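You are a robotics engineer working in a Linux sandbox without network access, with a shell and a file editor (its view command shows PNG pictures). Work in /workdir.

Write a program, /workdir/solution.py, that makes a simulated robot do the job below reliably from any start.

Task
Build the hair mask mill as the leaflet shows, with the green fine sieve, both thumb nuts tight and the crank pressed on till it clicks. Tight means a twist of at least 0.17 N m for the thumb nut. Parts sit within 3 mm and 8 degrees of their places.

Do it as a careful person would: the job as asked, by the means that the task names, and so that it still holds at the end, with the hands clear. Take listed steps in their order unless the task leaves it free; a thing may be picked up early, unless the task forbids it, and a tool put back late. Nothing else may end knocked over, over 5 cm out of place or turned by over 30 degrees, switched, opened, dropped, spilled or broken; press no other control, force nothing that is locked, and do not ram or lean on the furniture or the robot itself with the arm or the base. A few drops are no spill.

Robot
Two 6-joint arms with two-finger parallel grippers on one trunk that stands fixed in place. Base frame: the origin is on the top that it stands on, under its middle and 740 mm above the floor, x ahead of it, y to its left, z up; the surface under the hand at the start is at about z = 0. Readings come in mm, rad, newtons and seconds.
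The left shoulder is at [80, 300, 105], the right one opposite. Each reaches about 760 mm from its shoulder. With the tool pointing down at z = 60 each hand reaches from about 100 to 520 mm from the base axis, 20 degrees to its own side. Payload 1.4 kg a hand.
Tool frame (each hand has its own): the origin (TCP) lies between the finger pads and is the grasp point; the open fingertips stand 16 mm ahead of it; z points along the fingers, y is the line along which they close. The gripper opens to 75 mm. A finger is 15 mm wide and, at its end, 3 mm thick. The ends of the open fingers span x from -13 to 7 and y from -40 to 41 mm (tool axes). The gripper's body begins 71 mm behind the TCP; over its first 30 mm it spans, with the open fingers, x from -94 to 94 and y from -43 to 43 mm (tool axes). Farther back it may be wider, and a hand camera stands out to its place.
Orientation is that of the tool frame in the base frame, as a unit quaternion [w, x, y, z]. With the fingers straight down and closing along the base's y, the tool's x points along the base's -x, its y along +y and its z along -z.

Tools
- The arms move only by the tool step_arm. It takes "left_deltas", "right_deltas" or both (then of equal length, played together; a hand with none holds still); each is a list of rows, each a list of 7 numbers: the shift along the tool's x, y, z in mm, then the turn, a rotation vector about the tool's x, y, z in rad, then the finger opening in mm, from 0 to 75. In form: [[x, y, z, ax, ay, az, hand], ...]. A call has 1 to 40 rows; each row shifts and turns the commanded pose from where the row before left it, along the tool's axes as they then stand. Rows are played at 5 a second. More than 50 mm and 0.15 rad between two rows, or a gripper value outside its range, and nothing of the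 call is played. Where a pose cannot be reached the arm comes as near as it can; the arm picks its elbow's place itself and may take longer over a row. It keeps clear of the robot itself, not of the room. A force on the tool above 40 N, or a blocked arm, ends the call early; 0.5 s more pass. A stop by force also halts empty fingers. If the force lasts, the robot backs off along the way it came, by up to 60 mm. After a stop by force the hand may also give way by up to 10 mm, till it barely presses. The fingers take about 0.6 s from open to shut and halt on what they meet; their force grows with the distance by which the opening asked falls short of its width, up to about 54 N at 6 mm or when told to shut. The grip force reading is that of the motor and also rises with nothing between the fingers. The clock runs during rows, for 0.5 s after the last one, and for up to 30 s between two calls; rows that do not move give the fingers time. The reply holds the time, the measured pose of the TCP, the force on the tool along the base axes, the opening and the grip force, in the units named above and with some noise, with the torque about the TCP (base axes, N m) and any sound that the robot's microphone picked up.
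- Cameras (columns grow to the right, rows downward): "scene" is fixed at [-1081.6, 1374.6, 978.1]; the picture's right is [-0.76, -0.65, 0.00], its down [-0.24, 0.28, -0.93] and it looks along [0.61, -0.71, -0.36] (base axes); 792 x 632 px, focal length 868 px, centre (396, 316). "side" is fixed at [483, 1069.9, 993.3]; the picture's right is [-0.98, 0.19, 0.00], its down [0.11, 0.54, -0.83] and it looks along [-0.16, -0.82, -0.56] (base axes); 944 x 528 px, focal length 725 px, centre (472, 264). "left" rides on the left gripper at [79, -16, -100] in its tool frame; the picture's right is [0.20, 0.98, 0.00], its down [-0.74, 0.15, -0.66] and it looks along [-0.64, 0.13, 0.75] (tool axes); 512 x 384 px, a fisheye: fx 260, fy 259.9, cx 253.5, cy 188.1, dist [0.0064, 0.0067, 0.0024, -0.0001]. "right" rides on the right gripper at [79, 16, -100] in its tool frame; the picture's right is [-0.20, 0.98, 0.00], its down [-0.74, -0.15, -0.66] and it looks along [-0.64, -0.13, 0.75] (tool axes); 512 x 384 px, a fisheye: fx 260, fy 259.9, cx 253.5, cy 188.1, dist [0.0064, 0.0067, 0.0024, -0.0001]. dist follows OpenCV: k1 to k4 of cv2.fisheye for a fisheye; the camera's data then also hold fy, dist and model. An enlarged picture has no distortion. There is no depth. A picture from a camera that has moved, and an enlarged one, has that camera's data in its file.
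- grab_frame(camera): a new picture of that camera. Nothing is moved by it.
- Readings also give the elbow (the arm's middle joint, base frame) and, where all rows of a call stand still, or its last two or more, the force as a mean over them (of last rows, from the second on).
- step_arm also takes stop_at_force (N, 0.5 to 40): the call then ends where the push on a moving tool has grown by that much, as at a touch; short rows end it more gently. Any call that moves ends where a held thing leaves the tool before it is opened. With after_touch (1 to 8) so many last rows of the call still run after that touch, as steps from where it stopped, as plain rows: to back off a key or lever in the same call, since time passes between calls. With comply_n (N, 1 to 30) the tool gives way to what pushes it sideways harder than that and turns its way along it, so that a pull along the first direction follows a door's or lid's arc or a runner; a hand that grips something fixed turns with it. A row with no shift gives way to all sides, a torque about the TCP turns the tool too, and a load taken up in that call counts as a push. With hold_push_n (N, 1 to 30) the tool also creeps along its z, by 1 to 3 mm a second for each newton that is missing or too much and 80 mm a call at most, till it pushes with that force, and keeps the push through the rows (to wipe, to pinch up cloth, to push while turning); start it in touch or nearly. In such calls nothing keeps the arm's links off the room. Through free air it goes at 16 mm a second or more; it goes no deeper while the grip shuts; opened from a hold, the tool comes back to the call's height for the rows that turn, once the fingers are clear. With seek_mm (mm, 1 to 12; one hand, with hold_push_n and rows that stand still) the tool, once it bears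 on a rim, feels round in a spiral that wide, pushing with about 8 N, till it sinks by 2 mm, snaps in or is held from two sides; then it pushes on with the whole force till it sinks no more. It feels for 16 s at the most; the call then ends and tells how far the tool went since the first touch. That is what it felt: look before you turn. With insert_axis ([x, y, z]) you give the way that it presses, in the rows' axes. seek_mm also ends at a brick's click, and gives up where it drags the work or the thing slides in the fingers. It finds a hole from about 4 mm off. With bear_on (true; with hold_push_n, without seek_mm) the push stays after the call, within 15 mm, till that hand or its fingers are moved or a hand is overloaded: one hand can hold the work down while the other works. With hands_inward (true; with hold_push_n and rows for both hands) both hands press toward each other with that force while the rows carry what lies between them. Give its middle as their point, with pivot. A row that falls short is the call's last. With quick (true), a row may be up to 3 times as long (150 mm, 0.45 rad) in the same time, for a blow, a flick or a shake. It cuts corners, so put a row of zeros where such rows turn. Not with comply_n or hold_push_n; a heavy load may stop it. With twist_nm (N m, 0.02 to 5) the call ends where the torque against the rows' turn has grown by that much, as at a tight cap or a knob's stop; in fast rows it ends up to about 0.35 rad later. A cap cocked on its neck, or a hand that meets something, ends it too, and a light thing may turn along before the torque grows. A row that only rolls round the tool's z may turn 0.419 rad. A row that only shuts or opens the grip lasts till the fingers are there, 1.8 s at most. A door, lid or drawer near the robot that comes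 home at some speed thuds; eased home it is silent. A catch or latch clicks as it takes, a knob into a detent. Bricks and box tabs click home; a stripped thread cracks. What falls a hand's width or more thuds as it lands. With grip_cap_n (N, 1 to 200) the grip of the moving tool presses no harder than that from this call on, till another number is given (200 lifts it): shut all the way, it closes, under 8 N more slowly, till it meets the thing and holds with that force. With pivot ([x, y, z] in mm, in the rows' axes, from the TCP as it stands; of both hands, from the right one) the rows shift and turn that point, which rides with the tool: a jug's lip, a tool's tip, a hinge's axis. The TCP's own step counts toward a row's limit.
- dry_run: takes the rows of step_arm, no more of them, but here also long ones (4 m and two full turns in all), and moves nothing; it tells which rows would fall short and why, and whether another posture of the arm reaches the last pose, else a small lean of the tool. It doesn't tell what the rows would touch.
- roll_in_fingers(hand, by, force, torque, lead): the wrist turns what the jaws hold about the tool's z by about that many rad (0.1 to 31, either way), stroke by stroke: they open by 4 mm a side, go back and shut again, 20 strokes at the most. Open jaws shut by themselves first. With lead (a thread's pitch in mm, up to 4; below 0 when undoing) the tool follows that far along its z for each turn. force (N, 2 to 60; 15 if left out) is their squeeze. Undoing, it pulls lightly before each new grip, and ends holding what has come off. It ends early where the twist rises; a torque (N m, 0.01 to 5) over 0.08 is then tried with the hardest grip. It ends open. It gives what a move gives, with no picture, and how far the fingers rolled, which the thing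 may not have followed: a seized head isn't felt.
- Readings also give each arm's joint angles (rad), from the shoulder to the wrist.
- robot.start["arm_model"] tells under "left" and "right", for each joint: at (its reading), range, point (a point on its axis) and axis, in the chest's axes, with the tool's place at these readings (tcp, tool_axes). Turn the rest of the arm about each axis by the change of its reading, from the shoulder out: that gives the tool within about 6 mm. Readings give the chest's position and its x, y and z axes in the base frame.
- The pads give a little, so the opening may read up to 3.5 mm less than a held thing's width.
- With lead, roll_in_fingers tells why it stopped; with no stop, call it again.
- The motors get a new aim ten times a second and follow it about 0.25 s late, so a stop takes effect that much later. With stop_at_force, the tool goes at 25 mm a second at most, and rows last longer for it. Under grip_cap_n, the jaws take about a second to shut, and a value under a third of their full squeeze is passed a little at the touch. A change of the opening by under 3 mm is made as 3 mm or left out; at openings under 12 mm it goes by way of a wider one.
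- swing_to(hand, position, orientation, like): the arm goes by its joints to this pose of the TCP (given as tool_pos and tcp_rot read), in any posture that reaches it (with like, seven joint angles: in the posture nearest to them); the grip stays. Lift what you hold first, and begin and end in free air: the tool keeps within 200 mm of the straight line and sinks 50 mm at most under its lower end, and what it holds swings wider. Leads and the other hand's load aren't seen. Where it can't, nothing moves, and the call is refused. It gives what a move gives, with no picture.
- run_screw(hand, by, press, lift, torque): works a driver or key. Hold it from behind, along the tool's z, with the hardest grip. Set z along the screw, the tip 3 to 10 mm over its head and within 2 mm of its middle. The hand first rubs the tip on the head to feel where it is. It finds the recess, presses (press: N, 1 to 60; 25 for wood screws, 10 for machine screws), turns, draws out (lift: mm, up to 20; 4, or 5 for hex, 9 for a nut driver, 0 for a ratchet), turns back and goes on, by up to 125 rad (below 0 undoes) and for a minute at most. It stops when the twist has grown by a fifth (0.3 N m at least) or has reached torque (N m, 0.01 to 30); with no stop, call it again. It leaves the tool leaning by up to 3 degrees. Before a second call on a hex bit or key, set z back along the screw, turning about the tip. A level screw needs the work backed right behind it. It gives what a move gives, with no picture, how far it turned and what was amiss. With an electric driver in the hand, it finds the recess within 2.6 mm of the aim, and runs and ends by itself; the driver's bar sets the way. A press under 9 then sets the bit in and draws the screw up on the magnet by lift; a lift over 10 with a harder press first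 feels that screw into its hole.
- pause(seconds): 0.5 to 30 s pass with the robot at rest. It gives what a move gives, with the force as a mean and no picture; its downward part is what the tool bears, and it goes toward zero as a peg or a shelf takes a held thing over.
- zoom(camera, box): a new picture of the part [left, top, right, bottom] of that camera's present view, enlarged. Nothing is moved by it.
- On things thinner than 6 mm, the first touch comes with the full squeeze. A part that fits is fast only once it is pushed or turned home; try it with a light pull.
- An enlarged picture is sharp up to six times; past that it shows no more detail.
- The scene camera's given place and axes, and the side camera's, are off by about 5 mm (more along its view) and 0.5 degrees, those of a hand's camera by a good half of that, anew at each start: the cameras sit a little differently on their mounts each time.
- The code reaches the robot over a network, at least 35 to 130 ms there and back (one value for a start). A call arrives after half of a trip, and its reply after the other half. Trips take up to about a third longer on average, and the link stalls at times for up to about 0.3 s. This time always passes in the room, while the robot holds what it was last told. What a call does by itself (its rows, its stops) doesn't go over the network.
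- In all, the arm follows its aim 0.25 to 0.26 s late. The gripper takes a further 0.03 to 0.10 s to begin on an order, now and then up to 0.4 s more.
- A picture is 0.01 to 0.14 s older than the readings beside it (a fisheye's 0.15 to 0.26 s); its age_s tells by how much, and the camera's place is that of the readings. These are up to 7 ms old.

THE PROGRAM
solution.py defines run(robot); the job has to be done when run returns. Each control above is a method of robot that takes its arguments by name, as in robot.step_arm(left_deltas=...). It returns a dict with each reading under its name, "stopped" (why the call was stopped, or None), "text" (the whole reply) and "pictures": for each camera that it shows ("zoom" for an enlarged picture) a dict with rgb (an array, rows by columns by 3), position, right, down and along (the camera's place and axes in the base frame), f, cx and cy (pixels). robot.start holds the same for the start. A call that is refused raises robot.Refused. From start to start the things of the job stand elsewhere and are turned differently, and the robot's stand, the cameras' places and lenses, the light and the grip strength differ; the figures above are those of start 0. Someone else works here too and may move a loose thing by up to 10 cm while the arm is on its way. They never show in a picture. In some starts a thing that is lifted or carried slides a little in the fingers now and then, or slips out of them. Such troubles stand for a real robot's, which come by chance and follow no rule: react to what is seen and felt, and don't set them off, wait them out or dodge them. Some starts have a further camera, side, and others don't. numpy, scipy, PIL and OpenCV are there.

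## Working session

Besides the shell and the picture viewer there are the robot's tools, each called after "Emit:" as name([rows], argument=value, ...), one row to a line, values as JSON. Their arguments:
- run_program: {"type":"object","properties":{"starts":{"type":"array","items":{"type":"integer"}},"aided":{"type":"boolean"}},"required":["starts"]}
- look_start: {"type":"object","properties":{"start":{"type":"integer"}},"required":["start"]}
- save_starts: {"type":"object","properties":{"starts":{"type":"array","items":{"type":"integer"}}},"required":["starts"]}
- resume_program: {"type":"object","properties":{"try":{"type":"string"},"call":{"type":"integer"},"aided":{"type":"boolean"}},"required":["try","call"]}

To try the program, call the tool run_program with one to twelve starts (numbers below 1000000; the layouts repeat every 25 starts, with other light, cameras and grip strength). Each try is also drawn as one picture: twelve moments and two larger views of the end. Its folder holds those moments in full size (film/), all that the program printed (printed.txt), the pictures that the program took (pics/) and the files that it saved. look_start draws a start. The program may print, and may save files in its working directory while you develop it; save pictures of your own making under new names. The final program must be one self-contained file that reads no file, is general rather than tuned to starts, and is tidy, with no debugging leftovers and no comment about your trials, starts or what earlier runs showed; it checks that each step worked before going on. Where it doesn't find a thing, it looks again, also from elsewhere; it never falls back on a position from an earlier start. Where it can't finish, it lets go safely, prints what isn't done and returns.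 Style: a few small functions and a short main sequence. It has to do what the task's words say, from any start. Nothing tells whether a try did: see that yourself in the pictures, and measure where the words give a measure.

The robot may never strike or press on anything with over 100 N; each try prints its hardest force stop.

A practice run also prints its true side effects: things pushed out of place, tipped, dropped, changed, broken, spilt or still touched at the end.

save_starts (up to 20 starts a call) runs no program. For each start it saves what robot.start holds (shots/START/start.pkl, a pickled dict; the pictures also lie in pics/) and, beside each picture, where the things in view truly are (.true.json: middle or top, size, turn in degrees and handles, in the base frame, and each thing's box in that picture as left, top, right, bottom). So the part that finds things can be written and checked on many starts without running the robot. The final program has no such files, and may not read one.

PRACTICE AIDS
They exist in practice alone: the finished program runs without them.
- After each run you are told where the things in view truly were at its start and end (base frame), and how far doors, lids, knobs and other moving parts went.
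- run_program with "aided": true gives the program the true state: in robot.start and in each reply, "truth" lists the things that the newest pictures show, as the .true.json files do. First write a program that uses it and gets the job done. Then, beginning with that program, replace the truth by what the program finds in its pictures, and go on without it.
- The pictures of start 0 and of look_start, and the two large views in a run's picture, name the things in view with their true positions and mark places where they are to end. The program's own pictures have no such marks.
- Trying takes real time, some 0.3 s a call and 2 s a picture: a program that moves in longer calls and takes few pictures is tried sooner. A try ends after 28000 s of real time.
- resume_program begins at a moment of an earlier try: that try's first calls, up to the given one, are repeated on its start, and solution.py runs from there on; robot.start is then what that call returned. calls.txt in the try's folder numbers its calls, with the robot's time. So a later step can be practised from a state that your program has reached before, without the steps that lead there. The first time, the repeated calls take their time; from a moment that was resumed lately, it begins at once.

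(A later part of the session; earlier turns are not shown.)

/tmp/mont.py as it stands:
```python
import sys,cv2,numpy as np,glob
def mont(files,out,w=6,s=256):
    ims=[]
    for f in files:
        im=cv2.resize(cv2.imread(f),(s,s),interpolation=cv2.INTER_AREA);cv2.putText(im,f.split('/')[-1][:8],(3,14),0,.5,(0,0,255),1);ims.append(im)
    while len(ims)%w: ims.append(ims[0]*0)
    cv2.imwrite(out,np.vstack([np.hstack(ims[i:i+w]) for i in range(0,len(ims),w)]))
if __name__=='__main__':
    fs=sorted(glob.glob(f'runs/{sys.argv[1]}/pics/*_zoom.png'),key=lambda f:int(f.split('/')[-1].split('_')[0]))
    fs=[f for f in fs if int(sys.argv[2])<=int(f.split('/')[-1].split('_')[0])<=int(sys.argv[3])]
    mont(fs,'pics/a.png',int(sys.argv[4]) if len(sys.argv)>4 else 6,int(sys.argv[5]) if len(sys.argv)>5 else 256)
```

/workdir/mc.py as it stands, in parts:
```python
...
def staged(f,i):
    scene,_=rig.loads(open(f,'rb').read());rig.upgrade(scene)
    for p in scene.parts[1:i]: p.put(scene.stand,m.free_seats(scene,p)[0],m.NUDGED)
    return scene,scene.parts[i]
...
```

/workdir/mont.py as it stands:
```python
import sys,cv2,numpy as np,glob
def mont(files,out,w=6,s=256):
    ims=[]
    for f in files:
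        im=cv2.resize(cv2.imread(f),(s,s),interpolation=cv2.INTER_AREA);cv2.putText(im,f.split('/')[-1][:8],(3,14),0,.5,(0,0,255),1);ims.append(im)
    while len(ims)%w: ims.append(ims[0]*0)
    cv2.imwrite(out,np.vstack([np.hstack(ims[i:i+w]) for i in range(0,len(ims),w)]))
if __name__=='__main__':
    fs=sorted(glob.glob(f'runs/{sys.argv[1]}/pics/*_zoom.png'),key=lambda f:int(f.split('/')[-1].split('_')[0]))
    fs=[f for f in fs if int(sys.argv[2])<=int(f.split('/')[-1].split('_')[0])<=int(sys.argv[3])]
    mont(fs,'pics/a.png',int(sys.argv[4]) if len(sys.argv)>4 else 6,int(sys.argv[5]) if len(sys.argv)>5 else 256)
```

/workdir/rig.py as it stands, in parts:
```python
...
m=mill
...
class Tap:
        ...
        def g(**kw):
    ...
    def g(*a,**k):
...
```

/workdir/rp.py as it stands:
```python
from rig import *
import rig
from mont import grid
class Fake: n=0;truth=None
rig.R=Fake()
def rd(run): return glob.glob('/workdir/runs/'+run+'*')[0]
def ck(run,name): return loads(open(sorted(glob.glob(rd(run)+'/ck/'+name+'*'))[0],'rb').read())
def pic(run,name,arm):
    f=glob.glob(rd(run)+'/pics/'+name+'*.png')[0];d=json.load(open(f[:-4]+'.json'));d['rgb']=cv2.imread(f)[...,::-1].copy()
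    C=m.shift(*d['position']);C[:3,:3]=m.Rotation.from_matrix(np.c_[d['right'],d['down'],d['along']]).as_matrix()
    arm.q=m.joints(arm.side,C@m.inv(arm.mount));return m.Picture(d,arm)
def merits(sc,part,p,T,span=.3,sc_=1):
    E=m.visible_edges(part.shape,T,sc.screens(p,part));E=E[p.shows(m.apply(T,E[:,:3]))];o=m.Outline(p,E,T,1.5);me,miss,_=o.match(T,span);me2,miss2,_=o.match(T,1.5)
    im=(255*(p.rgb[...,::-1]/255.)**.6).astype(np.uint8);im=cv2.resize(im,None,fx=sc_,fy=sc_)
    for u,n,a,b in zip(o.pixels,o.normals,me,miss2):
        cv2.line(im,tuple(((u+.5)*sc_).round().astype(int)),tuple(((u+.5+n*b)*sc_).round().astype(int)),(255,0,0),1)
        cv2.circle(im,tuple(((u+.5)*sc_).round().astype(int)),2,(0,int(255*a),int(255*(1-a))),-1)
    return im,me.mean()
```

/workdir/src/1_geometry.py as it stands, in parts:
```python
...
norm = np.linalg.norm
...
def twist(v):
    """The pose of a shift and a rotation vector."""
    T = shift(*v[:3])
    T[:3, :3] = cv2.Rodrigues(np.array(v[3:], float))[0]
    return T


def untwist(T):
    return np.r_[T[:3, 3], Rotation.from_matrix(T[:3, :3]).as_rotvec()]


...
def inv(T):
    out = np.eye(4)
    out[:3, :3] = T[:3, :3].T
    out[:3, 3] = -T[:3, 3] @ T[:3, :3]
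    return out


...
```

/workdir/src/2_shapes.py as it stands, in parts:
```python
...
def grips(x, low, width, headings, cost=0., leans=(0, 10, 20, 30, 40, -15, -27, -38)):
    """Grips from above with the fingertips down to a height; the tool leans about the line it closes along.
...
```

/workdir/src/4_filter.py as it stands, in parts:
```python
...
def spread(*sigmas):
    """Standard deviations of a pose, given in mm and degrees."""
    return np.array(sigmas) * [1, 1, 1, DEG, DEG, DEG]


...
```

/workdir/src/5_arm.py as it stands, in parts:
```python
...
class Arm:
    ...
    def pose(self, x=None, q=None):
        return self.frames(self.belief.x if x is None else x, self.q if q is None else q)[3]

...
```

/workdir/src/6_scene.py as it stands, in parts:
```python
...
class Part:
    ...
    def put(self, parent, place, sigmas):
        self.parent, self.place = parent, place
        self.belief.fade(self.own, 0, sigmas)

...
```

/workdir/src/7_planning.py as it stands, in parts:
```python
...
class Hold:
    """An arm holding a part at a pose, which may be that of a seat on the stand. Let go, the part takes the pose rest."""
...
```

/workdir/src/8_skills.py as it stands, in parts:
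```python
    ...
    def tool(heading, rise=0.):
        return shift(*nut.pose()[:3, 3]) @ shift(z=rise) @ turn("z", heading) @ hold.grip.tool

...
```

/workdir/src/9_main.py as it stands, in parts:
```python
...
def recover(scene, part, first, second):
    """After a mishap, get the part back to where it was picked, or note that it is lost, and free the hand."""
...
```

Emit:
run_program(starts=[908])

```text
start 908: the program ran to its end; ended at 1330 s after 886 calls; force stops 0; side effects: none; picture: runs/057_start908/film.png
truly, at the start (base frame, mm): catch cup middle [483.0, -397.0, 29.0], turned 73.0 degrees; mill hopper middle [406.0, -207.0, 23.0], turned -71.0 degrees; fine sieve middle [326.0, -430.0, 13.0], turned -76.0 degrees; mill paddle middle [179.0, -416.0, 36.0], turned 25.0 degrees; bridge bar middle [191.0, 23.0, 5.0], turned -104.0 degrees; spacer ring middle [182.0, -272.0, 5.0], turned -152.0 degrees; thumb nut middle [480.0, 90.0, 7.0], turned -139.0 degrees; thumb nut middle [462.0, -69.0, 7.0], turned 150.0 degrees; crank middle [471.0, 171.0, 10.0], turned 137.0 degrees; thumb screw middle [396.0, 298.0, 16.0], turned -90.0 degrees; yellow comb row middle [411.0, 361.0, 21.0], turned -90.0 degrees; red comb row middle [411.0, 397.0, 21.0], turned -90.0 degrees; blue comb row middle [411.0, 433.0, 21.0], turned -90.0 degrees; brush back middle [291.0, 412.0, 16.0], turned -90.0 degrees; green comb row middle [411.0, 469.0, 21.0], turned -90.0 degrees; coarse sieve middle [266.0, -152.0, 13.0], turned -90.0 degrees
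truly, at the end (base frame, mm): catch cup middle [331.0, -2.0, 43.0], turned 121.0 degrees; mill hopper middle [331.0, -2.0, 97.0], turned -90.0 degrees; fine sieve middle [331.0, -2.0, 90.0], turned 34.0 degrees; mill paddle middle [334.0, 1.0, 116.0], turned 149.0 degrees; bridge bar middle [331.0, -1.0, 125.0], turned -90.0 degrees; spacer ring middle [331.0, -2.0, 134.0], turned -68.0 degrees; thumb nut middle [331.0, 58.0, 137.0], turned -45.0 degrees; thumb nut middle [331.0, -62.0, 137.0], turned 115.0 degrees; crank middle [332.0, -19.0, 159.0], turned -90.0 degrees; brush back middle [291.0, 412.0, 16.0], turned -90.0 degrees; thumb screw middle [396.0, 298.0, 16.0], turned -90.0 degrees; coarse sieve middle [266.0, -152.0, 13.0], turned -90.0 degrees; yellow comb row middle [411.0, 361.0, 21.0], turned -90.0 degrees; red comb row middle [411.0, 397.0, 21.0], turned -90.0 degrees; blue comb row middle [411.0, 433.0, 21.0], turned -90.0 degrees; green comb row middle [411.0, 469.0, 21.0], turned -90.0 degrees
Trying again: the cup is not where it was.
The mill is built.
```

```bash
cd /workdir; ls -la --time-style=full-iso runs/057_start908 | head
```

```text
total 1276
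drwxr-xr-x   4 agent agent    4096 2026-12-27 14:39:17.371815382 +0000 .
drwxr-xr-x 188 agent agent    4096 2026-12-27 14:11:13.723753846 +0000 ..
-rw-r--r--   1 agent agent   18397 1970-01-01 00:00:00.000000000 +0000 calls.txt
drwxr-xr-x   2 agent agent    4096 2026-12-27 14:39:17.287815379 +0000 film
-rw-r--r--   1 agent agent 1151768 1970-01-01 00:00:00.000000000 +0000 film.png
drwxr-xr-x   2 agent agent   20480 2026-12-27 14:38:28.592590094 +0000 pics
-rw-r--r--   1 agent agent      62 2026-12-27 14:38:33.111813764 +0000 printed.txt
-rw-r--r--   1 agent agent   89964 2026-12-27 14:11:13.728224350 +0000 solution.py
```

```bash
cd /workdir; cat > q5.py <<'EOF'
"""recover() on saved pictures of a held part, with right and wrong beliefs of how it sits in the fingers"""
import rig,glob,json,numpy as np,mc,rp,cv2
from rig import m
m.set_down=lambda *a:None
def case(run,plain,zoom,side,i,ck):
    out=[]
    for err in ([0]*6,[0,0,4,0,15,0],[0,0,4,0,-15,0],[3,0,6,12,12,0],[0,0,10,0,20,0]):
        scene,part=mc.staged(sorted(glob.glob(ck))[0],i);arm=scene.arms[side]
        arm.width=part.kind.grips[0].width-1
        ps=[rp.pic(run,plain,arm),rp.pic(run,zoom,arm)]
        down=arm.pose()[2,:3]
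        grip=min(part.kind.grips,key=lambda g:np.linalg.norm(g.tool[2,:3]-down)+.01*g.cost)
        arm.picture=lambda points=None:ps[points is not None];arm.grip=arm.rise=lambda *a,**k:None
        part.put(arm,m.inv(grip.tool)@m.twist(m.spread(*err)),m.spread(.5,.5,.5,1,1,1));part.score=.6
        h=m.Hold(arm,grip,np.eye(4),0);m.recover(scene,part,h,h)
        v=m.untwist(grip.tool@m.inv(arm.pose())@part.pose())
        print(part.kind.name,'wrong by',err,'-> off nominal',v[:3].round(1),np.degrees(v[3:5]).round(1),'score %.2f'%part.score,flush=True)
case('056_start908','183_','184_',0,3,'runs/049_start408/ck/*mount1.pkl')
case('056_start908','177_','178_',0,3,'runs/049_start408/ck/*mount1.pkl')
case('055_start837','360_','361_',1,5,'runs/051_start612/ck/*mount1.pkl')
EOF
timeout 200 ./r q5.py
```

```text
Traceback (most recent call last):
  File "/workdir/q5.py", line 2, in <module>
    import rig,glob,json,numpy as np,mc,rp,cv2
  File "/workdir/rp.py", line 3, in <module>
    from mont import grid
ImportError: cannot import name 'grid' from 'mont' (/workdir/mont.py)
```

```bash
cd /workdir; ./r - <<'EOF'
import cv2,glob,numpy as np,os
ims=[]
for d in sorted(glob.glob('runs/056_*'))+['runs/057_start908']:
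    f=max((f for f in glob.glob(d+'/pics/*.png') if 'zoom' not in f),key=lambda f:int(os.path.basename(f).split('_')[0]))
    im=cv2.resize(cv2.imread(f),(384,288),interpolation=cv2.INTER_AREA);cv2.putText(im,d[5:],(3,16),0,.55,(0,255,255),2);ims.append(im)
ims+=[0*ims[0]]*(-len(ims)%5)
cv2.imwrite('pics/b.png',np.vstack([np.hstack(ims[i:i+5]) for i in range(0,len(ims),5)]))
EOF
```

```text
(no output)
```

View /workdir/pics/b.png

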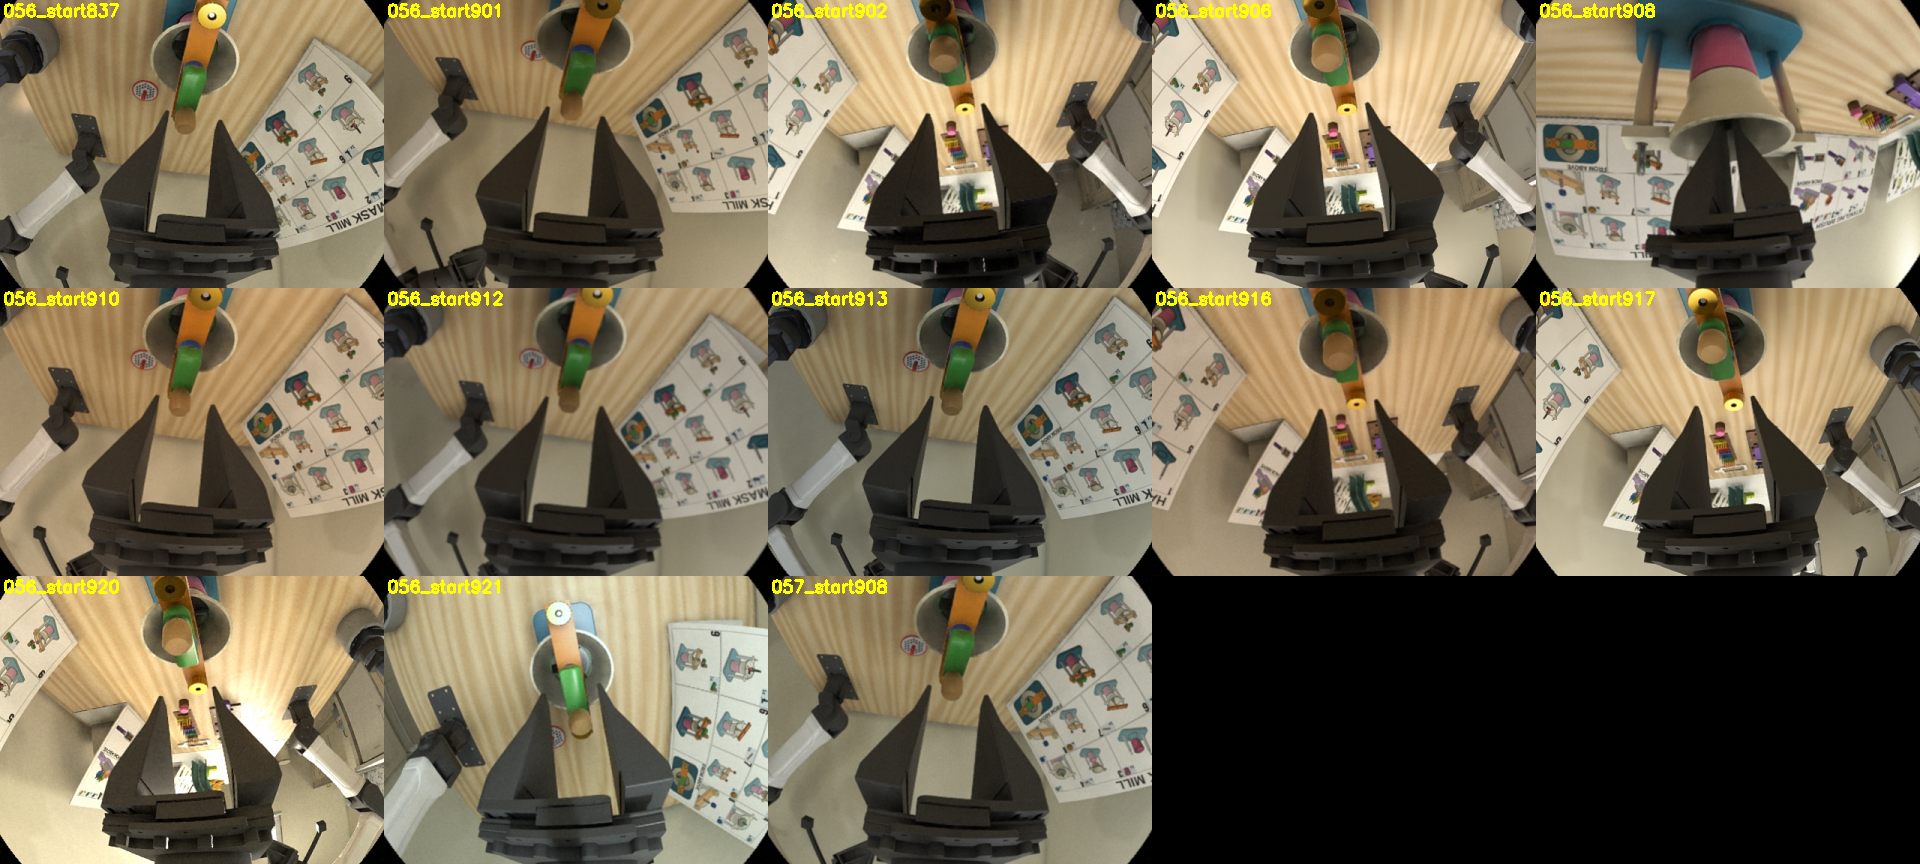

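```bash
cd /workdir; sed -i '/from mont import grid/d' rp.py; timeout 200 ./r q5.py
```

```text
fine sieve wrong by [0, 0, 0, 0, 0, 0] -> off nominal [ 2.8 -0.2 -3.8] [0.  0.1] score 0.70
fine sieve wrong by [0, 0, 4, 0, 15, 0] -> off nominal [ 2.8 -0.2 -3.9] [0.  0.1] score 0.70
fine sieve wrong by [0, 0, 4, 0, -15, 0] -> off nominal [ 2.6 -0.2 -3.8] [0.1 0. ] score 0.70
fine sieve wrong by [3, 0, 6, 12, 12, 0] -> off nominal [ 2.9 -0.2 -3.9] [0.  0.1] score 0.70
fine sieve wrong by [0, 0, 10, 0, 20, 0] -> off nominal [ 2.8 -0.2 -3.8] [0.  0.1] score 0.69
fine sieve wrong by [0, 0, 0, 0, 0, 0] -> off nominal [ 2.9 -0.2 -3.3] [-0.2  0.1] score 0.66
fine sieve wrong by [0, 0, 4, 0, 15, 0] -> off nominal [ 2.8 -0.2 -3.3] [-0.2  0.2] score 0.66
fine sieve wrong by [0, 0, 4, 0, -15, 0] -> off nominal [ 2.8 -0.2 -3.3] [-0.2  0.1] score 0.66
fine sieve wrong by [3, 0, 6, 12, 12, 0] -> off nominal [ 2.9 -0.2 -3.3] [-0.1  0.2] score 0.66
fine sieve wrong by [0, 0, 10, 0, 20, 0] -> off nominal [ 2.8 -0.2 -3.3] [-0.1  0.2] score 0.66
bridge bar wrong by [0, 0, 0, 0, 0, 0] -> off nominal [2.5 1.5 2.9] [4.5 0. ] score 0.75
bridge bar wrong by [0, 0, 4, 0, 15, 0] -> off nominal [-1.9  1.3  3.7] [ 5.1 -0.9] score 0.62
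bridge bar wrong by [0, 0, 4, 0, -15, 0] -> off nominal [2.5 1.5 2.9] [4.5 0. ] score 0.75
bridge bar wrong by [3, 0, 6, 12, 12, 0] -> off nominal [16.3  5.4 -0.1] [22.3  4.5] score 0.63
bridge bar wrong by [0, 0, 10, 0, 20, 0] -> off nominal [-1.9  1.3  3.7] [ 5.1 -0.9] score 0.63
```

```bash
cd /workdir; cmp solution.py runs/057_start908/solution.py && echo "solution.py is the file that last ran"; grep -nE "open\(|pickle|truth|imwrite|imread|np\.load|np\.save" solution.py
```

```text
solution.py is the file that last ran
```

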